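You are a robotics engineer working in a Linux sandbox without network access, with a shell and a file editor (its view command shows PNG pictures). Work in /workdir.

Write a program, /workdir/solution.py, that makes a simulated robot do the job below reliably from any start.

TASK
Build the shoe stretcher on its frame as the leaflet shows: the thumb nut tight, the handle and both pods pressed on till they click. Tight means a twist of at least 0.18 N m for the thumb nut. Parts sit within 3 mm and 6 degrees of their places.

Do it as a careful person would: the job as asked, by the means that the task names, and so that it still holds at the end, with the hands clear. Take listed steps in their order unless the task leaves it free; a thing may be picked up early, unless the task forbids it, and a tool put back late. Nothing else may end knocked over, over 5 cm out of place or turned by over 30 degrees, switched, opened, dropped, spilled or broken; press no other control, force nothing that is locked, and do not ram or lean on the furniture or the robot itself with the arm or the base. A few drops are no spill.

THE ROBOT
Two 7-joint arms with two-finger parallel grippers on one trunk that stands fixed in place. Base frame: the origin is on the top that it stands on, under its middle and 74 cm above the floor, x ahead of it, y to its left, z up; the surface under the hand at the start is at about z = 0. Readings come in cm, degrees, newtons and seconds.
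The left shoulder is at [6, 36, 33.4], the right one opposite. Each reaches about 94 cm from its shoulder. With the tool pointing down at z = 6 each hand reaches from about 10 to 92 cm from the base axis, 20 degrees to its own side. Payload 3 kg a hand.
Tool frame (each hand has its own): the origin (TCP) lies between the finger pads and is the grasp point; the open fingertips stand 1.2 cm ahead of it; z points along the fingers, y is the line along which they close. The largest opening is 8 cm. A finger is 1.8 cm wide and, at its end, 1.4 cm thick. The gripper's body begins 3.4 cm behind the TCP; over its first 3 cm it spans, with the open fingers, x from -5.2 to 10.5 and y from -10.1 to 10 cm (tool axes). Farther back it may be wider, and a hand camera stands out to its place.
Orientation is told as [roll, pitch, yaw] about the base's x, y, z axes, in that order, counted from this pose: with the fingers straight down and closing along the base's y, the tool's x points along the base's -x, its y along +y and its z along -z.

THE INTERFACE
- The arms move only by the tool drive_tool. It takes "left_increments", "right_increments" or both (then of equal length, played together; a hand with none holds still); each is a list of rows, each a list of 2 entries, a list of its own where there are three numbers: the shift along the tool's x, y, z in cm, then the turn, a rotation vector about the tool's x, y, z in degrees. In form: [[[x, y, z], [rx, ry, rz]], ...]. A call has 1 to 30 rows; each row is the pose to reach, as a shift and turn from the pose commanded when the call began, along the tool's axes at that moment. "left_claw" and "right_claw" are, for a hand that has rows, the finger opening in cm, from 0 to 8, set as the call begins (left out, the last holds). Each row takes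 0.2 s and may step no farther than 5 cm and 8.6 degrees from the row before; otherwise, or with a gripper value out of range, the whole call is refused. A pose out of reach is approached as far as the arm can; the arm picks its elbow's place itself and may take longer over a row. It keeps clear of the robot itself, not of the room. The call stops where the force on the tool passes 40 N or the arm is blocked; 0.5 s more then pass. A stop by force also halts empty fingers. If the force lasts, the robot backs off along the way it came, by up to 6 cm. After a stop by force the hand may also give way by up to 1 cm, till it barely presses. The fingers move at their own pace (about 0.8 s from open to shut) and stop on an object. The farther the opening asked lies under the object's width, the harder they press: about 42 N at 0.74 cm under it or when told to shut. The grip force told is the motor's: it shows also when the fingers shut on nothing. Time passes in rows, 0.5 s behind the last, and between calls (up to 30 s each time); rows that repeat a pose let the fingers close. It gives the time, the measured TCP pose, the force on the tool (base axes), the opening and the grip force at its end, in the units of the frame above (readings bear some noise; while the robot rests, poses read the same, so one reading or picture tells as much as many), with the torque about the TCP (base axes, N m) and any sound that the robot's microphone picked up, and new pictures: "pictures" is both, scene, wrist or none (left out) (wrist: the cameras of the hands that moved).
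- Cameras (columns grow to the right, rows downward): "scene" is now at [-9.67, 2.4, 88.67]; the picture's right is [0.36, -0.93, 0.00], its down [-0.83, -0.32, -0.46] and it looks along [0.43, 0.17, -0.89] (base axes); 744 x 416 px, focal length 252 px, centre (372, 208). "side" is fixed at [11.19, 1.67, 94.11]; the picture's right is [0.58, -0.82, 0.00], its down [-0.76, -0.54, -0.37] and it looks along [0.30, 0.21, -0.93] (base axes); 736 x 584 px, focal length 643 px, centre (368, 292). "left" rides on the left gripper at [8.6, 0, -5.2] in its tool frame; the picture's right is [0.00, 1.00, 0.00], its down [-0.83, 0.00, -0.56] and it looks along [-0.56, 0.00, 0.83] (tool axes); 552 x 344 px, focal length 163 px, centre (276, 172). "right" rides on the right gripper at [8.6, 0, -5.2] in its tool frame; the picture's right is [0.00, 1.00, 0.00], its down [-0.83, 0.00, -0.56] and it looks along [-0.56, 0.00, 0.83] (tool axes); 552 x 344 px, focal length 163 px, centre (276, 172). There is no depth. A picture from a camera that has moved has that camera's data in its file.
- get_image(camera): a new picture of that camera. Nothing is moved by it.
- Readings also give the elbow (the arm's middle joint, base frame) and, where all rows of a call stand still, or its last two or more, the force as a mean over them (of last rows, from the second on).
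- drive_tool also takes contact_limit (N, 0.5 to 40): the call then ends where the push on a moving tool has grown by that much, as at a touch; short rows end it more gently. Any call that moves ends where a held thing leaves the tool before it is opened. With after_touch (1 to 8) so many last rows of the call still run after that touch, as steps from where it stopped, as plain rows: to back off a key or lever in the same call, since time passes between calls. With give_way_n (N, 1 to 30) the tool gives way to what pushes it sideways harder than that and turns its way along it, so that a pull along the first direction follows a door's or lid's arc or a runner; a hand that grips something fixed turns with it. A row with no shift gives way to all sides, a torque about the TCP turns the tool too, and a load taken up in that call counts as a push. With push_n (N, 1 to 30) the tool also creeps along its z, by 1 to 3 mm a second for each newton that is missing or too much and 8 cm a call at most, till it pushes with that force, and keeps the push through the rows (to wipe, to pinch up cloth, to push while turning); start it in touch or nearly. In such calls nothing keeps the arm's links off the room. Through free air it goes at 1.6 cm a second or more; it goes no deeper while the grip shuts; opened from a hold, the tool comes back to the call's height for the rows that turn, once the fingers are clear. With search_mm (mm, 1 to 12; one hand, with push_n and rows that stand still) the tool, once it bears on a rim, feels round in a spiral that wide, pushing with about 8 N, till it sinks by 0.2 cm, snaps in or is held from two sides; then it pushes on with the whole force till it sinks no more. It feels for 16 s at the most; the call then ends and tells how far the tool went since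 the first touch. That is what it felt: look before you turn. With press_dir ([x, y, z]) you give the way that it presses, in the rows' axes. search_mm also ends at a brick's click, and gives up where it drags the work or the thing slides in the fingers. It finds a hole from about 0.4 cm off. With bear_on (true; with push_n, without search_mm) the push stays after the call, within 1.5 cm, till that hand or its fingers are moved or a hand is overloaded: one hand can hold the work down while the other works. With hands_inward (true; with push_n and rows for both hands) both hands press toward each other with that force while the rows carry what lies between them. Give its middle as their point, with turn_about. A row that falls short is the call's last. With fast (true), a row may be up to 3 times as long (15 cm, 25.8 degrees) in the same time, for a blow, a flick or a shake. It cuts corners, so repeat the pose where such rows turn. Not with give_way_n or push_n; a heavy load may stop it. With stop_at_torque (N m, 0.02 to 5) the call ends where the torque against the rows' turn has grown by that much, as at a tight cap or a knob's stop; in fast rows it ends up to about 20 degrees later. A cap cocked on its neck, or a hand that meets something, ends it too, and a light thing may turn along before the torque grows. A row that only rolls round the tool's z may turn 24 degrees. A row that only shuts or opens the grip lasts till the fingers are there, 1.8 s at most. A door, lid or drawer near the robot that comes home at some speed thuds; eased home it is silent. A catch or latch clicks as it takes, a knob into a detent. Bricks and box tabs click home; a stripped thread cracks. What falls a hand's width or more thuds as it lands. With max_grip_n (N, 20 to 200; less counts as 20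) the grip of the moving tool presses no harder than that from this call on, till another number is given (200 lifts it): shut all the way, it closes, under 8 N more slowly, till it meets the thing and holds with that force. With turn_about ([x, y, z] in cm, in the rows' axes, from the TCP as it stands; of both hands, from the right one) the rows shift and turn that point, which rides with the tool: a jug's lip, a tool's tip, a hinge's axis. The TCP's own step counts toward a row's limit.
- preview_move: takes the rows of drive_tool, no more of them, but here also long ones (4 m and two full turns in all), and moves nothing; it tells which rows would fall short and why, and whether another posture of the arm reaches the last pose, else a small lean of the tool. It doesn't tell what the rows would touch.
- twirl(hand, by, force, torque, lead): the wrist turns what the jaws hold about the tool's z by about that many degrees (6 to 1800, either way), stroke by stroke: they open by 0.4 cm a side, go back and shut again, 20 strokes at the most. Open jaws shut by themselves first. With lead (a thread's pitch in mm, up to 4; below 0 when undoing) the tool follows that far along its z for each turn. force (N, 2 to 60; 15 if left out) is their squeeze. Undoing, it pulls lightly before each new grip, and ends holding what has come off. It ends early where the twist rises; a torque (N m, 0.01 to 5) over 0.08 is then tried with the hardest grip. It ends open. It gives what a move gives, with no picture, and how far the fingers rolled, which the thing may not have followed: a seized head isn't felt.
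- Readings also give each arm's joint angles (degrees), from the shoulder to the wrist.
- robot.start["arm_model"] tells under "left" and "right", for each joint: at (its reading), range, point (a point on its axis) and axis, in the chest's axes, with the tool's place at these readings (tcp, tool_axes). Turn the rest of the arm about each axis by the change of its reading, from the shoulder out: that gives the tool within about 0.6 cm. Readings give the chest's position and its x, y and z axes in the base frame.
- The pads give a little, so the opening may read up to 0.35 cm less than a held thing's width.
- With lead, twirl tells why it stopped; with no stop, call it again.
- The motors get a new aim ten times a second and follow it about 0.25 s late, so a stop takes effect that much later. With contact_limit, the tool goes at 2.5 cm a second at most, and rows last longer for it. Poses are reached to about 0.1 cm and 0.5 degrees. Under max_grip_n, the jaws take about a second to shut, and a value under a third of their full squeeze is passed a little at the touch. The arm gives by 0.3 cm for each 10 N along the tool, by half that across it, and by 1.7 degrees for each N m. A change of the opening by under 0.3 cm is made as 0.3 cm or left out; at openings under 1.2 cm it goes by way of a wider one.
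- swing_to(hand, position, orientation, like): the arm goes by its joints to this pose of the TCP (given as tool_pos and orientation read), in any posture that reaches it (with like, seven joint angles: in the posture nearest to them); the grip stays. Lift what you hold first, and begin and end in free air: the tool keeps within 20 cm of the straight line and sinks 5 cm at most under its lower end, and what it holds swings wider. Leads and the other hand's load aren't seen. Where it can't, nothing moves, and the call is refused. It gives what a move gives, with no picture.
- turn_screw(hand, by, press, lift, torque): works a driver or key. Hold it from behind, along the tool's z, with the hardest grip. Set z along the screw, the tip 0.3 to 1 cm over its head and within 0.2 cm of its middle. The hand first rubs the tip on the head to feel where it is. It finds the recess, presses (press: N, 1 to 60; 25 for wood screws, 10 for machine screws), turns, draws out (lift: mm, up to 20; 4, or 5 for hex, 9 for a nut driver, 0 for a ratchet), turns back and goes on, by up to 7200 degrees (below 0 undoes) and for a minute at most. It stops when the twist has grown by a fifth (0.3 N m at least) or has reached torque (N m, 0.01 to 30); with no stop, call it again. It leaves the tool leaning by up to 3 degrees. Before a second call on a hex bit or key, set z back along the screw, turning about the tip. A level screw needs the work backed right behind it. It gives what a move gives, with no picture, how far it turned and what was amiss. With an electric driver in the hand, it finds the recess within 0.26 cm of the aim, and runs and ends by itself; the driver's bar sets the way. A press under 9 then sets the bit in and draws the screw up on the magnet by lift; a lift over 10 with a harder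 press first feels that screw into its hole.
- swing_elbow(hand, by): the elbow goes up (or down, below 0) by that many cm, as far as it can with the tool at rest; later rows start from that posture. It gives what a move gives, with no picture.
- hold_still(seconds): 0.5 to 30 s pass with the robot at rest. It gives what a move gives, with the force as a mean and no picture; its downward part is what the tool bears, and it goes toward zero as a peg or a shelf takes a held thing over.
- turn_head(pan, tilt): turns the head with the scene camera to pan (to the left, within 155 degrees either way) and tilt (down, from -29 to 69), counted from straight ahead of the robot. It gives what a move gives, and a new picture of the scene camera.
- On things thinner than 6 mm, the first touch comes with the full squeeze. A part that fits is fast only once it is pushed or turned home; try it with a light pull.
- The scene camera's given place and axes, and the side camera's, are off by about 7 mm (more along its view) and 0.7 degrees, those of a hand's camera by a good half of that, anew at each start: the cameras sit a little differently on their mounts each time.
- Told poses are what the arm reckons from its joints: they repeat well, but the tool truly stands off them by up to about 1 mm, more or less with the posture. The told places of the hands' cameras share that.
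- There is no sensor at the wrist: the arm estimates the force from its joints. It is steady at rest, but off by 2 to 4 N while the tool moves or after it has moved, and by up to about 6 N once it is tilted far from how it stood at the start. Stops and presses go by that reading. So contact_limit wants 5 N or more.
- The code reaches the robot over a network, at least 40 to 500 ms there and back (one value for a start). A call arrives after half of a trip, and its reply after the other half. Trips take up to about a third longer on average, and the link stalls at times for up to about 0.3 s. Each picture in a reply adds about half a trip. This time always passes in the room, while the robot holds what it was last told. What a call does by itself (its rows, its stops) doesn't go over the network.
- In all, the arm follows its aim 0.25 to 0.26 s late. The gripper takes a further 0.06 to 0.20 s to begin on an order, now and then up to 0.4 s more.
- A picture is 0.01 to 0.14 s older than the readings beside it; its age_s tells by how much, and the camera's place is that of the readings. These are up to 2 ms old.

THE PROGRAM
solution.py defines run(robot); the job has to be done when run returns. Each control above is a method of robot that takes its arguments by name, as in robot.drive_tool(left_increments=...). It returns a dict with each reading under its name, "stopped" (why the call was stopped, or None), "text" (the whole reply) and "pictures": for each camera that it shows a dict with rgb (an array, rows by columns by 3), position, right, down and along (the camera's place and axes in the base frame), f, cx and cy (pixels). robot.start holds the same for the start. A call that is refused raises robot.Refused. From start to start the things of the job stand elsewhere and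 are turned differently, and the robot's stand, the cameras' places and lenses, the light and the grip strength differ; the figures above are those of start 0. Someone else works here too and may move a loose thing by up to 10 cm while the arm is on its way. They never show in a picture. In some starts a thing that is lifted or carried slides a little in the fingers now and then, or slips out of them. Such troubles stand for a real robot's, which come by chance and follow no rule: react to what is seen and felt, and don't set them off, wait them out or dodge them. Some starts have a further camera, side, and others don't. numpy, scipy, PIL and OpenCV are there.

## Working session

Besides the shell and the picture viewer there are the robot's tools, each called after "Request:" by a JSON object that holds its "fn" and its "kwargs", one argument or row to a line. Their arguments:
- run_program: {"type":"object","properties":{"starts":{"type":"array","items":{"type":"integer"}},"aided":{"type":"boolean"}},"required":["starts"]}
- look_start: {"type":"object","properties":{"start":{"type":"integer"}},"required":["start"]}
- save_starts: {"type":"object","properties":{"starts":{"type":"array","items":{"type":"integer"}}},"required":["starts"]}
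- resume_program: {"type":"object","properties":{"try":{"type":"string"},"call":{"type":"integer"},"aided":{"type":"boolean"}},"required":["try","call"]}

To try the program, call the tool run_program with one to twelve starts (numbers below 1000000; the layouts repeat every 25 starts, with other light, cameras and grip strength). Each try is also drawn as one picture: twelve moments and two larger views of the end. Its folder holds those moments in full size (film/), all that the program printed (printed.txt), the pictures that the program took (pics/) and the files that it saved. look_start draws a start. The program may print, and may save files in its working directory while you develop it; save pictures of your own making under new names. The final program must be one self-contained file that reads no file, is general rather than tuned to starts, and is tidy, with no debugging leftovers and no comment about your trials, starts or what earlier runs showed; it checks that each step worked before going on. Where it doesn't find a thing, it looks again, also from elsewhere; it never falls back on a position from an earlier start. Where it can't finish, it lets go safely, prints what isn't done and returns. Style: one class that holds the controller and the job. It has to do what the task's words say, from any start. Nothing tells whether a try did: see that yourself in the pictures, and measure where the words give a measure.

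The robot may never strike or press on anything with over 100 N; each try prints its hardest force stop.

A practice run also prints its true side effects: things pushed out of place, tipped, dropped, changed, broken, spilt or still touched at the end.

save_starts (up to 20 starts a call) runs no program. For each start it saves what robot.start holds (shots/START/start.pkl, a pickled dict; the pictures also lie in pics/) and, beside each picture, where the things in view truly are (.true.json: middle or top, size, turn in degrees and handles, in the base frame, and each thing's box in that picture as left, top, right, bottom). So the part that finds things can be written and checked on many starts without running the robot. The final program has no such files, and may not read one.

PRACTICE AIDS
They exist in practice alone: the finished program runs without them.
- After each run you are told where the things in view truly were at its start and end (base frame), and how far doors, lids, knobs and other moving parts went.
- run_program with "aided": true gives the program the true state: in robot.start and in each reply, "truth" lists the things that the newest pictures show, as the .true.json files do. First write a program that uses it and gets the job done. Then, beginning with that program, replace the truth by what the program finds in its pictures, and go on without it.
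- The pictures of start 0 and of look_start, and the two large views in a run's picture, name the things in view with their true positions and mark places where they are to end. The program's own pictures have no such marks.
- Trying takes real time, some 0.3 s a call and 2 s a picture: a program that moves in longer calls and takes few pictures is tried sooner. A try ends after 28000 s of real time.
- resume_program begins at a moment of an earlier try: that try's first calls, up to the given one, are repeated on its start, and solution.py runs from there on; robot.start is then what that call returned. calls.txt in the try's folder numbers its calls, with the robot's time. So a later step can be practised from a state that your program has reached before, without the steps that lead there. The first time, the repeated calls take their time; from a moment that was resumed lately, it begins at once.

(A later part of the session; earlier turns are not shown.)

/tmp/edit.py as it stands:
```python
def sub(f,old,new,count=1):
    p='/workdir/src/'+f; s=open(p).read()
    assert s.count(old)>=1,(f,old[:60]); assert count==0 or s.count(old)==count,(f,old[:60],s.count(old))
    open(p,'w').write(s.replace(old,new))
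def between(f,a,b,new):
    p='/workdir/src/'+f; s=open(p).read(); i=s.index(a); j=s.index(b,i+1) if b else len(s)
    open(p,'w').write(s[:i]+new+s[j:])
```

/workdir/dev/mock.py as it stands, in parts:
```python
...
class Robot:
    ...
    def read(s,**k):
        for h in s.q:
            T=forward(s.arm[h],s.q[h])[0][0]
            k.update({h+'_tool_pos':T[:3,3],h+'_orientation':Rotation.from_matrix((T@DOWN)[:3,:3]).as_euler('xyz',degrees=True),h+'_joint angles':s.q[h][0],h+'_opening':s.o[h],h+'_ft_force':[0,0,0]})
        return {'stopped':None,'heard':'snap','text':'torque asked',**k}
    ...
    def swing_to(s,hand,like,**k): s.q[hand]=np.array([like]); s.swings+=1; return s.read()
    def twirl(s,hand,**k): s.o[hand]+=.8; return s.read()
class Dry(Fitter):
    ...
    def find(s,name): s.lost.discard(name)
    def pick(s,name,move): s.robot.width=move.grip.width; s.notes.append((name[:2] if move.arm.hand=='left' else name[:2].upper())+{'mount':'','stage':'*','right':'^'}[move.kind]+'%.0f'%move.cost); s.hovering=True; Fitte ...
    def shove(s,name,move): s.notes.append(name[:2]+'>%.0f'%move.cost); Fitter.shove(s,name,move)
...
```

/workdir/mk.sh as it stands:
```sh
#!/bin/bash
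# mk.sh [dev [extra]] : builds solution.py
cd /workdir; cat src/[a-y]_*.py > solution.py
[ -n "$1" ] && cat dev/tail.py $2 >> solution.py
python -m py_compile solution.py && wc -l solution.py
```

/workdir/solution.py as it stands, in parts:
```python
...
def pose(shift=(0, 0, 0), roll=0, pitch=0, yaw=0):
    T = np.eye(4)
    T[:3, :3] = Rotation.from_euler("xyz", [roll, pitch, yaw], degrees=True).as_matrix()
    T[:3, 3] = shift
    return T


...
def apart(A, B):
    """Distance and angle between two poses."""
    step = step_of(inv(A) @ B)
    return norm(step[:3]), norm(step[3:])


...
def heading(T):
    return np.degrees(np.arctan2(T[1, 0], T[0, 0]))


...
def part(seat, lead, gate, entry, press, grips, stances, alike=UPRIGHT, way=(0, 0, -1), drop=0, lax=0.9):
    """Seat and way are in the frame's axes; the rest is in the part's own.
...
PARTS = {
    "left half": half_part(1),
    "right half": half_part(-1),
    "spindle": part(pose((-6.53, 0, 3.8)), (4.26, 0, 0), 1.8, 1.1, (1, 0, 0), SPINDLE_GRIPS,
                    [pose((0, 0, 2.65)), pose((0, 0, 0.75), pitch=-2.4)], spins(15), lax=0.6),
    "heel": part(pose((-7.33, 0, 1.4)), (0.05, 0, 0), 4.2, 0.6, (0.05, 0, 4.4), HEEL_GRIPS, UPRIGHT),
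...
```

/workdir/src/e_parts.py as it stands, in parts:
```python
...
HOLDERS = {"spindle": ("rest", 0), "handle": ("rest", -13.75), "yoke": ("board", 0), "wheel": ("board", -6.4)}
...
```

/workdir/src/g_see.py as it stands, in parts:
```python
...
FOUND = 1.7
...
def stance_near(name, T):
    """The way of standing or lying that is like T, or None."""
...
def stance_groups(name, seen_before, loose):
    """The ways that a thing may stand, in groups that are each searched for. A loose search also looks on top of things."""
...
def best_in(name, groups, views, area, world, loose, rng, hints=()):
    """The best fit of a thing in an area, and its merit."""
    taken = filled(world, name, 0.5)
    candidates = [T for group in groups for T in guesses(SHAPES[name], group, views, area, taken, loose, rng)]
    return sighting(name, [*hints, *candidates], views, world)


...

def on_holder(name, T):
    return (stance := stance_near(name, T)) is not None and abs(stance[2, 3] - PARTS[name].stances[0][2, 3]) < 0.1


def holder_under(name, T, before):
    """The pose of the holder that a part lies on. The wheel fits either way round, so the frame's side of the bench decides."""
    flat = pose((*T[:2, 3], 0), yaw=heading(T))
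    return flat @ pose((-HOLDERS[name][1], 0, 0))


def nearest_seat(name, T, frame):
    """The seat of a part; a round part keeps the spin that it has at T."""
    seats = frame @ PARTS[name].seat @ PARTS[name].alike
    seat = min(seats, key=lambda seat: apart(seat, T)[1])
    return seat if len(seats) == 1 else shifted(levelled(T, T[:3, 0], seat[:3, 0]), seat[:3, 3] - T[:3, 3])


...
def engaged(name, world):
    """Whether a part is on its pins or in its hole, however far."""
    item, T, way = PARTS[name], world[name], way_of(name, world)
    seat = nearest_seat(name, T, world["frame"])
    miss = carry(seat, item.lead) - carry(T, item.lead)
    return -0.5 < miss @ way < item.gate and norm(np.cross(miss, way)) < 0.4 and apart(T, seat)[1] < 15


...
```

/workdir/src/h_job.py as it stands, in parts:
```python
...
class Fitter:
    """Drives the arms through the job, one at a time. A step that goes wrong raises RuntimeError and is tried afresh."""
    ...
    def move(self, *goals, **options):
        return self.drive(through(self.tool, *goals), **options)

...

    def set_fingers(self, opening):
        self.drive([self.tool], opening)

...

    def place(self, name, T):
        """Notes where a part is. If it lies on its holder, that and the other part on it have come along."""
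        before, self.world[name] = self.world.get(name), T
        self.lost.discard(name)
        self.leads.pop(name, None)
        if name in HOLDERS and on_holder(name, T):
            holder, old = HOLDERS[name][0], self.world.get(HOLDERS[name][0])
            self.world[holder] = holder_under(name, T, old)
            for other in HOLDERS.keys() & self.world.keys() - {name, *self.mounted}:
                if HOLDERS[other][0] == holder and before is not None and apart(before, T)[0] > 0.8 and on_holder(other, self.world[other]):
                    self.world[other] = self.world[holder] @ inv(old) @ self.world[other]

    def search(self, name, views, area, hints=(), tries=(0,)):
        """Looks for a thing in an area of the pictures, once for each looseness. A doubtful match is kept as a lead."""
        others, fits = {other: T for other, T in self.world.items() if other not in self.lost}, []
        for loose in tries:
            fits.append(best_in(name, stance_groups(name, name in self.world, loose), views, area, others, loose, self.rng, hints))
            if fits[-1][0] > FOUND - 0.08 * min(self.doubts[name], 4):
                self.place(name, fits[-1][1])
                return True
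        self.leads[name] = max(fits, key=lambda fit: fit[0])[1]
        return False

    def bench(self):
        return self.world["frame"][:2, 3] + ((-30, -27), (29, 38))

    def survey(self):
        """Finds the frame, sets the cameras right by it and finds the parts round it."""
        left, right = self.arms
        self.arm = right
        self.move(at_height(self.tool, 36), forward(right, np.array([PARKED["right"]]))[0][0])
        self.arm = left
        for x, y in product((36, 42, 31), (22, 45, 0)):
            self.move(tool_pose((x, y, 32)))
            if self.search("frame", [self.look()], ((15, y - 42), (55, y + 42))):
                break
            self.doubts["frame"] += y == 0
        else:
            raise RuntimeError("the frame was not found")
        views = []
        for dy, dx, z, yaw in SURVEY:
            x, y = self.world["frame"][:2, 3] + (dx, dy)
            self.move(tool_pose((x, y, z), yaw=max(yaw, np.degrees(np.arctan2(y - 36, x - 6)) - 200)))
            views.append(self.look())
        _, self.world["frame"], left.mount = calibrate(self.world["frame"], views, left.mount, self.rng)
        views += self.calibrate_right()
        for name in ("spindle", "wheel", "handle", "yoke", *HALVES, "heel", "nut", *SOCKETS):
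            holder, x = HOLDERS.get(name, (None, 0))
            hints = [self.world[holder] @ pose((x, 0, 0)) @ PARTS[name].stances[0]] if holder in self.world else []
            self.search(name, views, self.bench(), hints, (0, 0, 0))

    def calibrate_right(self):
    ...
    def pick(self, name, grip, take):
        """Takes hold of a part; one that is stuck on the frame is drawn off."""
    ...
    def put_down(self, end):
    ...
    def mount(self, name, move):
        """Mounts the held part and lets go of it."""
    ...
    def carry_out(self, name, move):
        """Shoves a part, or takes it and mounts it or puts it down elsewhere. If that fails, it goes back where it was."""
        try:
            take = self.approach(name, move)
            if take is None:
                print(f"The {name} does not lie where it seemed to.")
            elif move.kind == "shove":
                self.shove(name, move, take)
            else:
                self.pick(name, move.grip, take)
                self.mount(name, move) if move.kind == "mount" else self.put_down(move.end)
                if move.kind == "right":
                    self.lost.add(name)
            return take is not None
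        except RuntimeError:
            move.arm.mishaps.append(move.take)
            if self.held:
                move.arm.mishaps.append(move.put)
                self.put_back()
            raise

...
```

```bash
cd /workdir; cp -r src /tmp/src_ctx8; cat > /tmp/e3.py <<'E'
exec(open('/tmp/edit.py').read())
between('g_see.py','def holder_under(','def nearest_seat(','''def holders_under(name, T):
    """The poses that a part's holder may have; a round part would lie on it either way round."""
    return [pose((*T[:2, 3], 0), yaw=heading(T) + turn) @ pose((-HOLDERS[name][1], 0, 0)) for turn in (0, 180)]


def mates(name, world):
    """The other parts that lie on the holder of a part."""
    return [other for other, (holder, _) in HOLDERS.items() if other != name and other in world
            and holder == HOLDERS.get(name, "-")[0] and on_holder(other, world)]


''')
sub('g_see.py','''def on_holder(name, T):
    return (stance := stance_near(name, T)) is not None and abs(stance[2, 3] - PARTS[name].stances[0][2, 3]) < 0.1
''','''def on_holder(name, world):
    stance = stance_near(name, world[name]) if name in HOLDERS and not engaged(name, world) else None
    return stance is not None and abs(stance[2, 3] - PARTS[name].stances[0][2, 3]) < 0.1
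''')
between('h_job.py','    def place(self','    def bench(self','''    def place(self, name, T):
        """Notes where a thing is. If it lies on its holder, that and the other part on it have come along."""
        before, self.world[name] = self.world.get(name, T), T
        self.lost.discard(name)
        self.leads.pop(name, None)
        if on_holder(name, self.world):
            holder, choices = HOLDERS[name][0], holders_under(name, T)
            old = self.world.get(holder, choices[0])
            self.world[holder] = choices[0] if name == "yoke" else min(choices, key=lambda H: apart(H, old)[1])
            for other in mates(name, self.world) if apart(before, T)[0] > 0.8 else ():
                self.world[other] = self.world[holder] @ inv(old) @ self.world[other]

    def search(self, name, views, area, hints=(), tries=(0,)):
        """Looks for a thing in an area of the pictures, once for each looseness. A doubtful match is kept as a lead."""
        others, fits = {other: T for other, T in self.world.items() if other not in self.lost}, []
        hints = [*hints] + [H @ pose((HOLDERS[name][1], 0, 0)) @ PARTS[name].stances[0]
                            for other in mates(name, others) for H in holders_under(other, others[other])]
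        for loose in tries:
            fits.append(best_in(name, stance_groups(name, name in self.world, loose), views, area, others, loose, self.rng, hints))
            if fits[-1][0] > FOUND - 0.08 * min(self.doubts[name], 4):
                self.place(name, fits[-1][1])
                return True
        self.leads[name] = max(fits, key=lambda fit: fit[0])[1]
        return False

''')
sub('h_job.py','''            holder, x = HOLDERS.get(name, (None, 0))
            hints = [self.world[holder] @ pose((x, 0, 0)) @ PARTS[name].stances[0]] if holder in self.world else []
            self.search(name, views, self.bench(), hints, (0, 0, 0))
''','''            self.search(name, views, self.bench(), tries=(0, 0, 0))
''')
sub('h_job.py','''            else:
                self.pick(name, move.grip, take)
                self.mount(name, move) if move.kind == "mount" else self.put_down(move.end)
                if move.kind == "right":
''','''            elif move.kind == "mount":
                self.pick(name, move.grip, take)
                self.mount(name, move)
            else:
                self.pick(name, move.grip, take)
                self.put_down(move.end)
                if move.kind == "right":
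''')
E
python /tmp/e3.py && ./mk.sh && python dev/lint.py solution.py; cat dev/lib.py; cat dev/lint.py
```

```text
1908 solution.py
undefined set()
unused ['__init__']
self? set()
import sys,pickle,glob,time,json
import numpy as np,cv2
sys.path.insert(0,'/workdir/dev')
for _f in sorted(glob.glob('/workdir/src/[a-y]_*.py')):
    exec(compile(open(_f).read(),_f,'exec'),globals())
np.set_printoptions(precision=2,suppress=True,linewidth=200)
TN={'left toe half':'left half','right toe half':'right half','heel block':'heel','cone spindle':'spindle','knurled wheel':'wheel','yoke plate':'yoke','thumb nut':'nut','stretcher handle':'handle','white bunion pod':'white pod','blue bunion pod':'blue pod','stretcher frame':'frame'}
def true_pose(n,t):
    c,y=t['centre'],t['yaw']
    if n=='frame': return pose((c[0],c[1],0),yaw=y)
    if 'half' in n: return pose(c,yaw=y)@pose((0,-1.9 if n[0]=='l' else 1.9,-2.2))
    if n=='heel': return pose(c,yaw=y)@pose((-.07,0,-2.2))
    if n=='yoke': return pose(c,yaw=y)
    if n=='nut': return pose(c,pitch=90)
    return pose(c,yaw=y+180)
def truths(V):
    out={}
    for p,d,T in V:
        for t in (T['things'] if isinstance(T,dict) else T):
            if t['name'] in TN: out[TN[t['name']]]=true_pose(TN[t['name']],t)
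    return out
def grid(ims,n):
    h=max(i.shape[0] for i in ims); w=max(i.shape[1] for i in ims)
    ims=[cv2.copyMakeBorder(i,0,h-i.shape[0],0,w-i.shape[1],cv2.BORDER_CONSTANT) for i in ims]
    while len(ims)%n: ims.append(ims[0]*0)
    return np.vstack([np.hstack(ims[i:i+n]) for i in range(0,len(ims),n)])
def load_survey(f):
    V,start,scene=pickle.load(open(f,'rb'))
    tools=[tool_pose(d['left_tool_pos'],*d['left_orientation']) for p,d,t in V]
    mount=inv(tools[0])@camera_pose(V[0][0])
    return [make_view(p,T,d['left_opening'],mount) for (p,d,t),T in zip(V,tools)],mount,truths(V)
def crop(view,items,size=220,covers=None,pad=8):
    ms=[match(SHAPES[n],T,view,NOTHING if covers is None else covers,.3) for n,T in items]; uv=ms[0].pixels
    if len(uv)<3: return np.zeros((size,size,3),np.uint8)
    lo=np.maximum(uv.min(0).astype(int)-pad,0); hi=uv.max(0).astype(int)+pad
    im=view.image[lo[1]:hi[1],lo[0]:hi[0],::-1]; k=size/max(im.shape[:2]); im=cv2.resize(np.clip(im*max(1,110/im.mean()),0,255).astype(np.uint8),None,fx=k,fy=k,interpolation=cv2.INTER_CUBIC)
    for m in ms:
        for p,w,o in zip(m.pixels,m.sure,m.offset): cv2.circle(im,tuple(np.round(((p-lo+.5)*k-.5)*8).astype(int)),7,(0,255,0) if w>.4 and abs(o)<1 else (255,0,255),-1,cv2.LINE_AA,3)
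    return np.ascontiguousarray(im[::-1,::-1])
def load_run(d):
    """All looks of a run: records with picture, tool, opening, mount, world, held, truth."""
    L=pickle.load(open(d+'/looks.pkl','rb')); fs=[f for f in sorted(glob.glob(d+'/pics/*_left.png')+glob.glob(d+'/pics/*_right.png'),key=lambda f:int(f.split('/')[-1].split('_')[0])) if int(f.split('/')[-1].split('_')[0])]
    out=[]
    for l,f in zip(L,fs):
        p=json.load(open(f[:-3]+'json')); p['rgb']=cv2.imread(f)[...,::-1]; out.append(Record(pic=p,file=f,**l))
    return out
def view_of(l,mount=None): return make_view(l.pic,l.tool,l.opening,l.mount if mount is None else mount)
def surveys():
    for f in sorted(glob.glob('/workdir/runs/019*/survey.pkl')):
        v,m,t=load_survey(f); yield f.split('/')[3],v,m,t
    for d in sorted(glob.glob('/workdir/runs/020*')):
        L=load_run(d)[:10]; t={}
        for l in L: t.update({n:true_pose(n,x) for n,x in l.truth.items() if n in TN.values()})
        yield d.split('/')[3],[view_of(l) for l in L],L[0].mount,t
"""Undefined names and unused definitions in a file."""
import ast,builtins,sys,re
src=open(sys.argv[1]).read(); tree=ast.parse(src)
defined=set(dir(builtins))
for n in ast.walk(tree):
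    if isinstance(n,(ast.FunctionDef,ast.ClassDef)): defined.add(n.name)
    elif isinstance(n,ast.arg): defined.add(n.arg)
    elif isinstance(n,ast.Name) and not isinstance(n.ctx,ast.Load): defined.add(n.id)
    elif isinstance(n,ast.alias): defined.add((n.asname or n.name).split('.')[0])
    elif isinstance(n,ast.ExceptHandler) and n.name: defined.add(n.name)
print('undefined',{n.id for n in ast.walk(tree) if isinstance(n,ast.Name) and n.id not in defined})
top=[n.name for n in ast.walk(tree) if isinstance(n,ast.FunctionDef)]+[t.id for n in tree.body if isinstance(n,ast.Assign) for t in n.targets if isinstance(t,ast.Name)]
print('unused',[t for t in top if len(re.findall(r'\b'+t+r'\b',src))<2])
attrs=set(re.findall(r'self\.(\w+)',src)); have=set(top)|{n.attr for n in ast.walk(tree) if isinstance(n,ast.Attribute) and isinstance(n.ctx,ast.Store)}
print('self?',attrs-have)
```

```bash
cd /workdir; export OMP_NUM_THREADS=1; cat > /tmp/e4.py <<'E'
exec(open('/tmp/edit.py').read())
between('g_see.py','def holders_under(','def nearest_seat(','''def holders_under(name, T):
    """The poses that a part's holder may have; the wheel and the handle would lie on it either way round."""
    turns = (0, 180) if name in ("wheel", "handle") else (0,)
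    return [pose((*T[:2, 3], 0), yaw=heading(T) + turn) @ pose((-HOLDERS[name][1], 0, 0)) for turn in turns]


def mates(name, world):
    """The other parts that lie on the holder of a part."""
    return [other for other in HOLDERS if name in HOLDERS and other != name and other in world
            and HOLDERS[other][0] == HOLDERS[name][0] and on_holder(other, world)]


''')
sub('h_job.py','choices[0] if name == "yoke" else min(','min(')
E
python /tmp/e4.py
python - <<'E'
s=open('/workdir/dev/mock.py').read()
a=s.index("    def pick(s,name,move)"); b=s.index("    def set_fingers")
s=s[:a]+'''    def carry_out(s,name,move): s.robot.width=getattr(move.grip,'width',0); s.notes.append((name[:2] if move.arm.hand=='left' else name[:2].upper())+{'mount':'','stage':'*','right':'^','shove':'>'}[move.kind]+'%.0f'%move.cost); s.hovering=move.kind!='shove'; return Fitter.carry_out(s,name,move)
'''+s[b:]
s=s.replace("def twirl(s,hand,**k): s.o[hand]+=.8; return s.read()","def twirl(s,hand,**k): s.o[hand]+=.8; return s.read()")
open('/workdir/dev/mock.py','w').write(s)
E
(python dev/mock.py "[9,14,6]" & python dev/mock.py "[20,24,17]"; wait)
```

```text
9 le0 ri0 SP5 HE*6 he1 yo2 nu0 wh0 ha4 WH*11 wh4 bl2 | calls 142 swings 14 short 0 25s
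20 le>10 le0 RI1 sp20 he2 yo2 nu0 wh4 ha3 wh5 bl*6 bl1 | calls 137 swings 14 short 0 33s
14 WH*17 le*6 le0 ri0 SP5 he1 yo4 nu1 wh3 ha*5 ha1 WH3 BL2 | calls 149 swings 14 short 0 25s
24 wh*8 le>16 le0 ri4 sp15 he6 yo4 nu0 wh0 ha1 wh4 bl3 | calls 134 swings 13 short 0 35s
6 le0 ri1 SP*12 SP2 he2 yo1 nu0 wh0 ha4 wh6 bl2 | calls 128 swings 10 short 0 19s
17 BL*20 le>10 le0 ri1 SP5 he2 yo7 nu0 wh3 ha*5 ha0 wh*11 wh2 BL3 | calls 157 swings 21 short 0 63s
```

```bash
cd /workdir; ./mk.sh dev; cat dev/lg.sh dev/ms.sh
```

```text
1966 solution.py
#!/bin/bash
# lg.sh run from to : log lines in a call range
awk -v a=$2 -v b=$3 '$1>=a && $1<=b' /workdir/runs/$1/log.txt | grep -v "get_i" | sed -e 's/ drive incr=/ /; s/stopped in row/r/; s/the commanded pose is now.*//; s/, /,/g; s/  */ /g' | cut -c1-${4:-215}
#!/bin/bash
# ms.sh run from to [width]: measurements and contacts only
/workdir/dev/lg.sh $1 $2 $3 300 | sed -e 's/ q [-0-9 ]*//; s/STOP r \([0-9]*\) ([a-z ]*):/STOP\1/; s/the force on the tool changed by as much as was asked.*//; s/TRUE@[0-9]*/T/; s/\[ /[/g; s/ \]/]/g; s/\b0\././g' | awk '/MEAS|SEAT|SEE|PLAN|cont|push|heard|twirl|STOP|claw=.0? |!!/' | cut -c1-${4:-165}
```

Request:
{"fn": "run_program", "kwargs": {
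  "starts": [159,164,167,170,174,156,166,168],
  "aided": true
}}

```text
start 159: the program ran to its end; ended at 672 s after 302 calls; force stops 0; side effects: none; picture: runs/032_start159/film.png
truly, at the start (base frame, cm): left toe half middle [44.4, -8.6, 2.2], turned -75.0 degrees; right toe half middle [25.7, -10.9, 2.2], turned -111.0 degrees; heel block middle [10.2, 10.8, 2.2], turned -41.0 degrees; cone spindle middle [26.6, 19.9, 2.6], turned 82.0 degrees; knurled wheel middle [47.5, 29.1, 3.4], turned 97.0 degrees; yoke plate middle [48.2, 22.8, 1.8], turned -83.0 degrees; thumb nut middle [47.0, 2.7, 0.7], turned 126.0 degrees; stretcher handle middle [28.5, 33.5, 2.6], turned 82.0 degrees; white bunion pod middle [13.1, 0.7, 0.8], turned -123.0 degrees; blue bunion pod middle [50.0, 35.7, 0.8], turned 9.0 degrees; leaflet middle [64.6, 12.0, 13.3], turned -90.0 degrees; green strap end middle [53.3, 56.6, 0.6], turned -90.0 degrees; green strap middle [43.5, 56.5, 0.4]; wing nut middle [52.3, -25.2, 1.2], turned -90.0 degrees; red strap end middle [51.4, 62.6, 0.6], turned -90.0 degrees; red strap middle [43.5, 62.6, 0.4]
truly, at the end (base frame, cm): left toe half middle [38.7, 3.3, 3.6], turned -90.0 degrees; right toe half middle [34.2, 3.3, 3.6], turned -90.0 degrees; heel block middle [36.4, 16.9, 3.6], turned -90.0 degrees; cone spindle middle [36.5, 16.0, 3.8], turned 0.0 degrees; knurled wheel middle [36.5, 21.8, 3.7], turned 177.0 degrees; yoke plate middle [36.4, 6.6, 5.9], turned -91.0 degrees; thumb nut middle [36.5, 5.5, 6.8], turned 101.0 degrees; stretcher handle middle [36.6, 25.3, 3.8], turned 177.0 degrees; white bunion pod middle [38.9, 2.3, 4.3], turned -107.0 degrees; blue bunion pod middle [34.0, 1.4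, 4.0], turned -141.0 degrees; stretcher frame middle [36.5, 9.7, 4.0], turned -90.0 degrees; fittings board middle [48.7, 19.1, 1.0], turned -83.0 degrees; spindle rest middle [27.0, 23.5, 1.2], turned -98.0 degrees; pale lift middle [36.3, -23.0, 0.4], turned -95.0 degrees; dark lift middle [27.5, -22.9, 0.4], turned -83.0 degrees; leaflet middle [64.6, 12.0, 13.3], turned -90.0 degrees
249 The white pod does not lie where it seemed to.
302 The shoe stretcher is built.

start 164: the program ran to its end; ended at 730 s after 319 calls; force stops 0; side effects: none; picture: runs/032_start164/film.png
truly, at the start (base frame, cm): left toe half middle [48.3, -4.2, 2.2], turned -77.0 degrees; right toe half middle [17.5, 2.8, 2.2], turned -78.0 degrees; heel block middle [52.6, 43.9, 2.2], turned -38.0 degrees; cone spindle middle [25.4, 19.8, 2.6], turned 89.0 degrees; knurled wheel middle [49.2, 34.2, 3.4], turned 79.0 degrees; yoke plate middle [48.0, 28.0, 1.8], turned -101.0 degrees; thumb nut middle [46.3, 8.2, 0.7], turned -88.0 degrees; stretcher handle middle [25.8, 33.5, 2.6], turned 89.0 degrees; white bunion pod middle [31.8, 15.1, 0.8], turned -134.0 degrees; blue bunion pod middle [12.4, 13.9, 0.8], turned -59.0 degrees; leaflet middle [64.6, 17.0, 13.3], turned -90.0 degrees; stretcher frame middle [36.5, 14.8, 4.0], turned -90.0 degrees; fittings board middle [47.2, 24.4, 1.0], turned -101.0 degrees; green strap middle [43.5, 61.5, 0.4]; rubber top piece middle [45.0, -18.0, 0.4], turned -80.0 degrees; green strap end middle [33.7, 61.6, 0.6], turned -90.0 degrees
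truly, at the end (base frame, cm): left toe half middle [38.7, 8.3, 3.6], turned -90.0 degrees; right toe half middle [34.2, 8.3, 3.6], turned -90.0 degrees; heel block middle [36.4, 22.0, 3.6], turned -90.0 degrees; cone spindle middle [36.5, 21.1, 3.8], turned 180.0 degrees; knurled wheel middle [36.5, 26.9, 3.7], turned 0.0 degrees; yoke plate middle [36.5, 11.6, 5.9], turned -90.0 degrees; thumb nut middle [36.4, 10.5, 6.8], turned -131.0 degrees; stretcher handle middle [36.5, 30.3, 3.8], turned 180.0 degrees; white bunion pod middle [38.9, 7.3, 4.3], turned -55.0 degrees; blue bunion pod middle [34.0, 6.3, 4.0], turned -149.0 degrees; stretcher frame middle [36.4, 14.7, 4.0], turned -90.0 degrees; spindle rest middle [25.5, 23.4, 1.2], turned -91.0 degrees; fittings board middle [47.3, 24.4, 1.0], turned -102.0 degrees; pale lift middle [36.3, -18.0, 0.4], turned -95.0 degrees; dark lift middle [27.5, -17.9, 0.4], turned -83.0 degrees; leaflet middle [64.6, 17.0, 13.3], turned -90.0 degrees
256 The white pod does not lie where it seemed to.
319 The shoe stretcher is built.

start 167: the program ran to its end; ended at 969 s after 333 calls; force stops 0; side effects: none; picture: runs/032_start167/film.png
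truly, at the start (base frame, cm): left toe half middle [49.6, -4.7, 2.2], turned -105.0 degrees; right toe half middle [25.7, 1.6, 2.2], turned -97.0 degrees; heel block middle [39.1, 33.7, 2.2], turned 124.0 degrees; cone spindle middle [27.0, 22.1, 2.6], turned 99.0 degrees; knurled wheel middle [49.3, 27.6, 3.4], turned 93.0 degrees; yoke plate middle [49.6, 21.2, 1.8], turned -87.0 degrees; thumb nut middle [54.0, 43.0, 0.7], turned 42.0 degrees; stretcher handle middle [24.8, 35.6, 2.6], turned 99.0 degrees; white bunion pod middle [41.5, 26.9, 0.8], turned 137.0 degrees; blue bunion pod middle [31.4, 9.2, 0.8], turned 120.0 degrees; leaflet middle [64.6, 12.0, 13.3], turned -90.0 degrees; green strap middle [43.5, 56.5, 0.4]; green strap end middle [53.3, 56.6, 0.6], turned -90.0 degrees; green strap end middle [33.7, 56.6, 0.6], turned -90.0 degrees; red strap middle [43.5, 62.6, 0.4]; red strap end middle [51.4, 62.6, 0.6], turned -90.0 degrees
truly, at the end (base frame, cm): left toe half middle [38.8, 3.3, 3.6], turned -90.0 degrees; right toe half middle [34.2, 3.3, 3.6], turned -90.0 degrees; heel block middle [36.4, 16.9, 3.6], turned -90.0 degrees; cone spindle middle [36.4, 16.1, 3.8], turned 0.0 degrees; knurled wheel middle [36.4, 22.1, 3.7], turned 0.0 degrees; yoke plate middle [36.5, 6.6, 5.9], turned -89.0 degrees; thumb nut middle [36.4, 5.6, 6.8], turned -40.0 degrees; stretcher handle middle [36.4, 25.4, 3.8], turned 180.0 degrees; white bunion pod middle [39.0, 2.4, 4.3], turned -69.0 degrees; blue bunion pod middle [34.0, 1.4, 4.0], turned -161.0 degrees; stretcher frame middle [36.4, 9.7, 4.0], turned -90.0 degrees; fittings board middle [49.8, 17.6, 1.0], turned -87.0 degrees; pale lift middle [36.3, -23.0, 0.4], turned -95.0 degrees;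 dark lift middle [27.5, -22.9, 0.4], turned -83.0 degrees; spindle rest middle [26.3, 25.6, 1.2], turned -81.0 degrees; leaflet middle [64.6, 12.0, 13.3], turned -90.0 degrees
333 The shoe stretcher is built.

start 170: the program ran to its end; ended at 449 s after 240 calls; force stops 0; side effects: none; picture: runs/032_start170/film.png
truly, at the start (base frame, cm): left toe half middle [49.8, 15.0, 2.2], turned -96.0 degrees; right toe half middle [15.1, 20.7, 2.2], turned -82.0 degrees; heel block middle [37.7, 53.1, 2.2], turned 73.0 degrees; cone spindle middle [22.1, 39.4, 2.6], turned 96.0 degrees; knurled wheel middle [49.0, 48.0, 3.4], turned 92.0 degrees; yoke plate middle [49.2, 41.6, 1.8], turned -88.0 degrees; thumb nut middle [34.8, 8.5, 0.7], turned -17.0 degrees; stretcher handle middle [20.7, 53.0, 2.6], turned 96.0 degrees; white bunion pod middle [21.3, 61.0, 0.8], turned -31.0 degrees; blue bunion pod middle [49.3, 55.3, 0.8], turned -52.0 degrees; leaflet middle [64.6, 32.0, 13.3], turned -90.0 degrees; wing nut middle [52.3, -5.1, 1.2], turned -90.0 degrees; rubber top piece middle [45.0, -3.0, 0.4], turned -80.0 degrees; stretcher frame middle [36.5, 29.8, 4.0], turned -90.0 degrees; spindle rest middle [21.7, 42.9, 1.2], turned -84.0 degrees; pale lift middle [36.3, -3.0, 0.4], turned -95.0 degrees
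truly, at the end (base frame, cm): left toe half middle [38.8, 23.4, 3.6], turned -91.0 degrees; right toe half middle [34.2, 23.4, 3.6], turned -90.0 degrees; heel block middle [36.5, 37.0, 3.6], turned -89.0 degrees; cone spindle middle [36.5, 36.2, 3.8], turned -180.0 degrees; knurled wheel middle [49.0, 48.0, 3.4], turned 120.0 degrees; yoke plate middle [43.3, 33.5, 0.2], turned -92.0 degrees; thumb nut middle [34.8, 8.5, 0.7], turned -17.0 degrees; stretcher handle middle [20.7, 53.0, 2.6], turned 96.0 degrees; white bunion pod middle [21.3, 61.0, 0.8], turned -31.0 degrees; blue bunion pod middle [49.3, 55.3, 0.8], turned -52.0 degrees; leaflet middle [64.6, 32.0, 13.3], turned -90.0 degrees; stretcher frame middle [36.5, 29.8, 4.0], turned -90.0 degrees; fittings board middle [49.3, 38.0, 1.0], turned -88.0 degrees; spindle rest middle [21.7, 42.9, 1.2], turned -84.0 degrees; rubber top piece middle [45.0, -3.0, 0.4], turned -80.0 degrees; pale lift middle [36.3, -3.0, 0.4], turned -95.0 degrees
86 Trying again: no way to a pose was found.
95 Trying again: the right half slipped out of the fingers.
176 Trying again: the yoke slipped out of the fingers.
181 Trying again: there is no way to take the yoke.
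185 Trying again: there is no way to take the yoke.
189 Trying again: there is no way to take the yoke.
193 Trying again: there is no way to take the yoke.
198 Trying again: there is no way to take the yoke.
202 Trying again: there is no way to take the yoke.
206 Trying again: there is no way to take the yoke.
210 Trying again: there is no way to take the yoke.
214 Trying again: there is no way to take the yoke.
218 Trying again: there is no way to take the yoke.
223 Trying again: there is no way to take the yoke.
227 Trying again: there is no way to take the yoke.
231 Trying again: there is no way to take the yoke.
235 Trying again: there is no way to take the yoke.
239 Trying again: there is no way to take the yoke.
239 Stopped: the yoke could not be mounted.
240 Not done: yoke, nut, wheel, handle, white pod, blue pod.

start 174: the program ran to its end; ended at 845 s after 359 calls; force stops 3, the hardest at 47 N; side effects: none; picture: runs/032_start174/film.png
truly, at the start (base frame, cm): left toe half middle [52.3, 25.9, 2.2], turned -90.0 degrees; right toe half middle [30.2, 20.9, 2.2], turned -90.0 degrees; heel block middle [10.4, 65.6, 2.2], turned 64.0 degrees; cone spindle middle [20.9, 44.4, 2.6], turned 96.0 degrees; knurled wheel middle [47.2, 57.5, 3.4], turned 98.0 degrees; yoke plate middle [48.0, 51.2, 1.8], turned -82.0 degrees; thumb nut middle [38.0, 66.0, 0.7], turned 145.0 degrees; stretcher handle middle [19.4, 58.0, 2.6], turned 96.0 degrees; white bunion pod middle [27.4, 54.7, 0.8], turned -3.0 degrees; blue bunion pod middle [43.7, 15.9, 0.8], turned 30.0 degrees; leaflet middle [64.6, -13.0, 13.3], turned -90.0 degrees; wing nut middle [52.3, 4.9, 1.2], turned -90.0 degrees; pressure bar middle [52.3, -13.0, 1.6],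 turned -90.0 degrees; bar rest middle [49.0, -13.0, 0.6], turned -90.0 degrees; rubber top piece middle [44.9, 7.0, 0.4], turned -80.0 degrees; wooden caul middle [46.2, -13.0, 1.8], turned -90.0 degrees
truly, at the end (base frame, cm): left toe half middle [38.7, 33.3, 3.6], turned -90.0 degrees; right toe half middle [34.2, 33.3, 3.6], turned -91.0 degrees; heel block middle [36.5, 47.0, 3.6], turned -90.0 degrees; cone spindle middle [36.5, 46.1, 3.8], turned 179.0 degrees; knurled wheel middle [36.5, 51.9, 3.7], turned 0.0 degrees; yoke plate middle [36.4, 36.6, 5.9], turned -91.0 degrees; thumb nut middle [36.5, 35.6, 6.8], turned 116.0 degrees; stretcher handle middle [36.6, 55.3, 3.8], turned 1.0 degrees; white bunion pod middle [38.9, 32.3, 4.3], turned -51.0 degrees; blue bunion pod middle [34.0, 31.4, 4.0], turned -131.0 degrees; stretcher frame middle [36.5, 39.7, 4.0], turned -90.0 degrees; leaflet middle [64.8, 42.1, 13.3], turned -89.0 degrees; fittings board middle [48.5, 47.6, 1.0], turned -82.0 degrees; rubber top piece middle [44.9, 7.0, 0.4], turned -80.0 degrees; pale lift middle [36.3, 7.0, 0.4], turned -95.0 degrees; wing nut middle [52.3, 4.9, 1.2], turned -90.0 degrees
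40 Trying again: the fingers did not get behind the left half.
50 Trying again: the fingers did not get behind the left half.
79 Trying again: the left half slipped out of the fingers.
234 The handle does not lie where it seemed to.
281 Trying again: the handle would not go on.
359 The shoe stretcher is built.

start 156: the program ran to its end; ended at 618 s after 270 calls; force stops 1, the hardest at 80 N; side effects: none; picture: runs/032_start156/film.png
truly, at the start (base frame, cm): left toe half middle [45.6, 11.0, 2.2], turned -88.0 degrees; right toe half middle [26.7, 11.2, 2.2], turned -75.0 degrees; heel block middle [48.3, 55.8, 2.2], turned 108.0 degrees; cone spindle middle [21.9, 36.4, 2.6], turned 113.0 degrees; knurled wheel middle [44.9, 47.7, 3.4], turned 90.0 degrees; yoke plate middle [45.0, 41.4, 1.8], turned -90.0 degrees; thumb nut middle [36.3, 50.1, 0.7], turned -173.0 degrees; stretcher handle middle [16.6, 49.0, 2.6], turned 113.0 degrees; white bunion pod middle [34.7, 59.5, 0.8], turned -65.0 degrees; blue bunion pod middle [38.8, 14.4, 0.8], turned -28.0 degrees; leaflet middle [64.6, 32.0, 13.3], turned -90.0 degrees; wing nut middle [52.3, -5.1, 1.2], turned -90.0 degrees; stretcher frame middle [36.5, 29.8, 4.0], turned -90.0 degrees; rubber top piece middle [45.0, -3.0, 0.4], turned -80.0 degrees; fittings board middle [45.0, 37.7, 1.0], turned -90.0 degrees; spindle rest middle [20.5, 39.7, 1.2], turned -67.0 degrees
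truly, at the end (base frame, cm): left toe half middle [38.8, 23.3, 3.6], turned -90.0 degrees; right toe half middle [34.2, 23.3, 3.6], turned -90.0 degrees; heel block middle [36.4, 37.0, 3.6], turned -90.0 degrees; cone spindle middle [36.4, 36.1, 3.8], turned 1.0 degrees; knurled wheel middle [36.4, 41.9, 3.7], turned 1.0 degrees; yoke plate middle [36.5, 26.6, 5.9], turned -90.0 degrees; thumb nut middle [36.4, 25.5, 6.8], turned 108.0 degrees; stretcher handle middle [36.4, 45.3, 3.8], turned 3.0 degrees; white bunion pod middle [39.0, 22.4, 4.3], turned -59.0 degrees; blue bunion pod middle [34.0, 21.4, 4.0], turned -131.0 degrees; stretcher frame middle [36.4, 29.7, 4.0], turned -90.0 degrees; fittings board middle [45.0, 37.7, 1.0], turned -90.0 degrees; leaflet middle [64.6, 32.0, 13.3], turned -90.0 degrees; pale lift middle [36.3, -3.0, 0.4], turned -95.0 degrees; rubber top piece middle [45.0, -3.0, 0.4], turned -80.0 degrees; dark lift middle [27.5, -2.9, 0.4], turned -83.0 degrees
270 The shoe stretcher is built.

start 166: the program ran to its end; ended at 1248 s after 393 calls; force stops 0; side effects: none; picture: runs/032_start166/film.png
truly, at the start (base frame, cm): left toe half middle [48.8, -0.8, 2.2], turned -115.0 degrees; right toe half middle [20.4, 8.8, 2.2], turned -70.0 degrees; heel block middle [39.0, 39.9, 2.2], turned 16.0 degrees; cone spindle middle [23.0, 27.8, 2.6], turned 108.0 degrees; knurled wheel middle [48.9, 37.6, 3.4], turned 84.0 degrees; yoke plate middle [49.0, 31.2, 1.8], turned -89.0 degrees; thumb nut middle [33.5, 2.4, 0.7], turned -153.0 degrees; stretcher handle middle [18.7, 40.9, 2.6], turned 108.0 degrees; white bunion pod middle [41.5, 31.1, 0.8], turned -117.0 degrees; blue bunion pod middle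 [49.5, 44.8, 0.8], turned -91.0 degrees; rubber top piece middle [45.0, -13.0, 0.4], turned -80.0 degrees; wing nut middle [52.3, -15.2, 1.2], turned -90.0 degrees; leaflet middle [64.6, 22.0, 13.3], turned -90.0 degrees; pale lift middle [36.3, -13.0, 0.4], turned -95.0 degrees; green strap end middle [33.7, 66.6, 0.6], turned -90.0 degrees; green strap middle [43.5, 66.5, 0.4]
truly, at the end (base frame, cm): left toe half middle [38.7, 13.3, 3.6], turned -90.0 degrees; right toe half middle [34.2, 13.3, 3.6], turned -90.0 degrees; heel block middle [36.4, 27.0, 3.6], turned -90.0 degrees; cone spindle middle [36.4, 26.1, 3.8], turned 180.0 degrees; knurled wheel middle [36.4, 32.2, 3.7], turned 179.0 degrees; yoke plate middle [36.5, 16.6, 5.9], turned -90.0 degrees; thumb nut middle [36.5, 15.5, 6.8], turned 163.0 degrees; stretcher handle middle [36.4, 35.3, 3.8], turned -180.0 degrees; white bunion pod middle [38.9, 12.3, 4.3], turned -15.0 degrees; blue bunion pod middle [34.0, 11.4, 4.0], turned -77.0 degrees; stretcher frame middle [36.5, 19.7, 4.0], turned -90.0 degrees; fittings board middle [49.1, 27.6, 1.0], turned -89.0 degrees; spindle rest middle [21.9, 31.2, 1.2], turned -72.0 degrees; pale lift middle [36.3, -13.0, 0.4], turned -95.0 degrees; dark lift middle [27.5, -12.9, 0.4], turned -83.0 degrees; leaflet middle [64.6, 22.0, 13.3], turned -90.0 degrees
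288 The blue pod does not lie where it seemed to.
323 Trying again: the blue pod would not go home.
361 The blue pod does not lie where it seemed to.
393 The shoe stretcher is built.

start 168: the program ran to its end; ended at 744 s after 297 calls; force stops 0; side effects: none; picture: runs/032_start168/film.png
truly, at the start (base frame, cm): left toe half middle [50.4, -2.0, 2.2], turned -101.0 degrees; right toe half middle [26.8, -1.4, 2.2], turned -64.0 degrees; heel block middle [51.9, 39.6, 2.2], turned -166.0 degrees; cone spindle middle [27.7, 20.5, 2.6], turned 98.0 degrees; knurled wheel middle [50.1, 29.6, 3.4], turned 90.0 degrees; yoke plate middle [50.1, 23.3, 1.8], turned -90.0 degrees; thumb nut middle [41.7, 33.4, 0.7], turned -71.0 degrees; stretcher handle middle [25.8, 34.1, 2.6], turned 98.0 degrees; white bunion pod middle [16.6, 9.7, 0.8], turned -8.0 degrees; blue bunion pod middle [34.2, 29.5, 0.8], turned 93.0 degrees; leaflet middle [64.6, 12.0, 13.3], turned -90.0 degrees; green strap middle [43.5, 56.5, 0.4]; green strap end middle [33.7, 56.6, 0.6], turned -90.0 degrees; green strap end middle [53.3, 56.6, 0.6], turned -90.0 degrees; red strap middle [43.5, 62.6, 0.4]; red strap end middle [35.6, 62.6, 0.6], turned -90.0 degrees
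truly, at the end (base frame, cm): left toe half middle [38.7, 3.3, 3.6], turned -90.0 degrees; right toe half middle [34.2, 3.3, 3.6], turned -90.0 degrees; heel block middle [36.4, 17.0, 3.6], turned -90.0 degrees; cone spindle middle [36.5, 16.0, 3.8], turned 0.0 degrees; knurled wheel middle [36.5, 21.9, 3.7], turned 0.0 degrees; yoke plate middle [36.5, 6.6, 5.9], turned -89.0 degrees; thumb nut middle [36.5, 5.5, 6.8], turned -142.0 degrees; stretcher handle middle [36.5, 25.3, 3.8], turned 180.0 degrees; white bunion pod middle [38.9, 2.4, 4.3], turned -62.0 degrees; blue bunion pod middle [34.0, 1.4, 4.0], turned -129.0 degrees; stretcher frame middle [36.5, 9.7, 4.0], turned -90.0 degrees; spindle rest middle [27.2, 23.9, 1.2], turned -82.0 degrees; pale lift middle [36.3, -23.0, 0.4], turned -95.0 degrees; fittings board middle [50.1, 19.7, 1.0], turned -90.0 degrees; dark lift middle [27.5, -22.9, 0.4], turned -83.0 degrees; leaflet middle [64.6, 12.0, 13.3], turned -90.0 degrees
239 The white pod does not lie where it seemed to.
297 The shoe stretcher is built.
```

View /workdir/runs/032_start166/film.png

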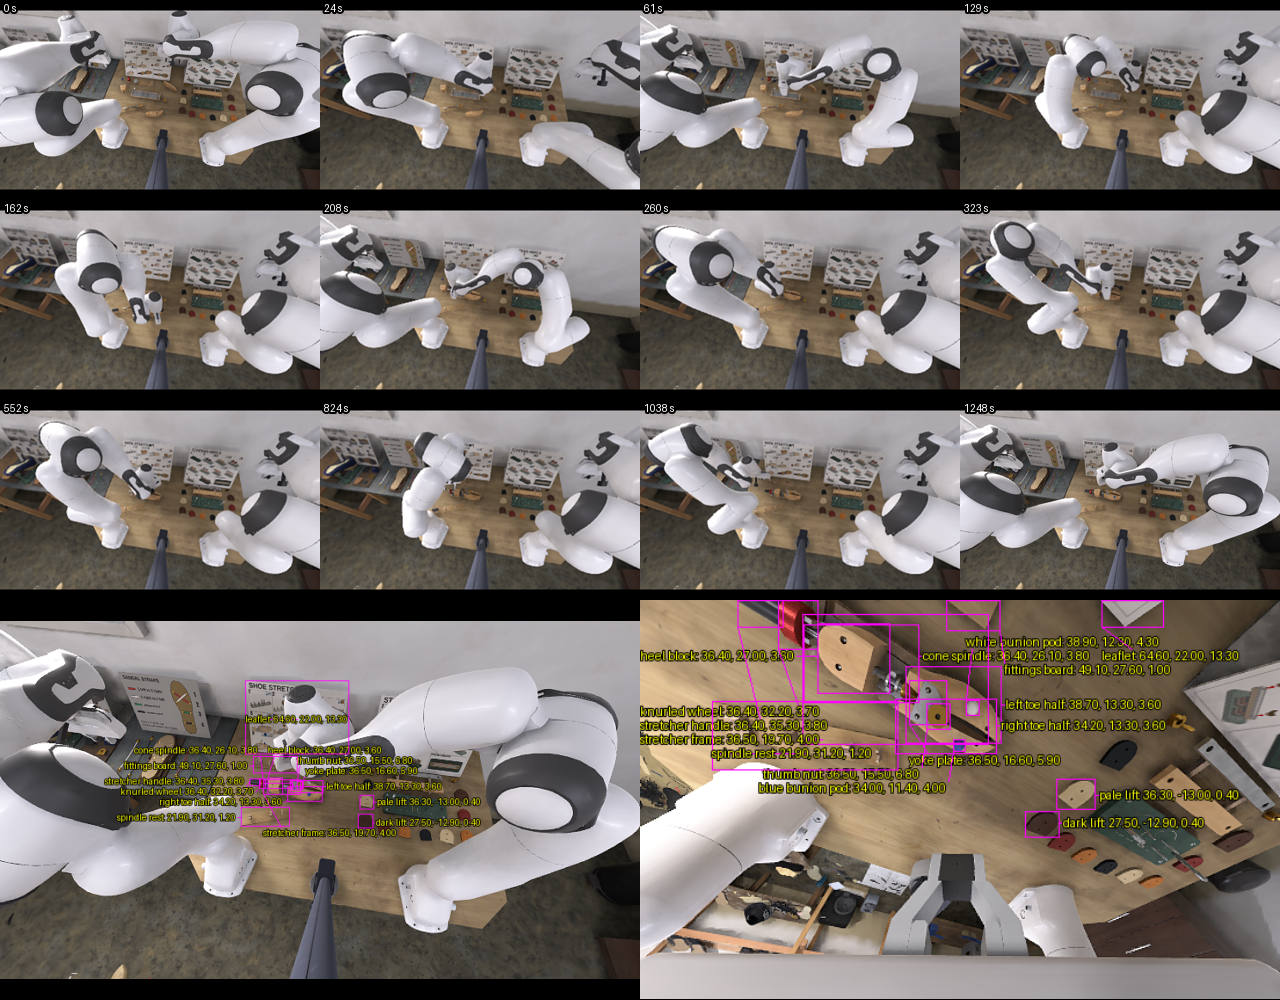

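```bash
cd /workdir; grep -n "STOP" runs/032_start156/log.txt | grep -v "changed by as much" | cut -c1-420; echo; grep "STOP" runs/032_start174/log.txt | grep -v "changed by as much" | cut -c1-330; tail -qn1 runs/032*/log.txt
```

```text
169:158   287   . L drive incr=2 cont=9 > [36.53, 26.59, 6.91] [2.2, 0.2, 0.7] F [-1.8, -1.3, 2.1] o 3.78 q 64 4 -44 168 5 9 15 STOP stopped in row 2 (left hand): the force on the tool passed its limit at 80 N (the readings 
200:188   489   . L twirl by=720 forc=20 torq=0.3 lead=1.0 > [36.41, 25.63, 8.04] [0.2, 0.0, -6.4] F [0.6, 0.1, -0.9] o 3.74 q 18 0 0 169 -1 10 13 STOP the twist at the wrist rose to the torque asked for {'fingers rolled': '184.0', 'strokes': '4'}

 79   184   . L drive incr=1 > [45.42, 24.21, 4.58] [-0.1, 0.5, 90.6] F [-0.9, -0.2, 1.2] o 0.0 q 83 33 -54 146 67 29 59 STOP stopped in row 1 (left hand): the force on the tool passed its limit at 40 N (the readings 
211   552   . L twirl by=720 forc=20 torq=0.3 lead=1.0 > [36.63, 35.73, 8.59] [0.0, 0.4, -130.9] F [-0.7, 1.3, 0.1] o 3.69 q 113 8 -101 170 37 13 -155 STOP the twist at the wrist rose to the torque asked for {'fingers rolled': '244.0', 'strokes': '4'}
301   738   . L drive incr=15 push=18 pres=[-1.0, 0.0, 0.2] sear=3 > [36.61, 55.9, 5.01] [-0.1, -12.3, -90.4] F [-2.9, 2.5, -1.6] o 2.33 q 97 -17 -138 156 -6 19 -125 STOP stopped in row 15 (left hand): it sank and bears again, or is held from two sides; the com {'the left tool went since the first touch': '[0.13, -1.5, -0.04]', 
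327   788   . L drive incr=15 push=30 pres=[-0.0, -0.0, 1.0] > [39.09, 32.32, 6.7] [0.2, -0.3, -60.2] F [-0.8, 0.9, 2.5] o 0.03 q 62 8 -46 165 36 10 -79 STOP stopped in row 3 (left hand): the force on the tool passed its limit at 47 N (the readings {'heard': 'snap'}
357   841   . L drive incr=15 push=30 pres=[-0.0, 0.0, 1.0] > [33.96, 31.32, 6.42] [0.1, 0.0, -120.1] F [-2.2, -0.6, -0.8] o 0.0 q -86 -9 112 170 57 10 -150 STOP stopped in row 2 (left hand): the force on the tool passed its limit at 40 N (the readings 
270   618 END cpu 96
302   672 END cpu 94
319   730 END cpu 97
393  1248 END cpu 141
333   969 END cpu 135
297   744 END cpu 95
240   449 END cpu 134
359   845 END cpu 126
```

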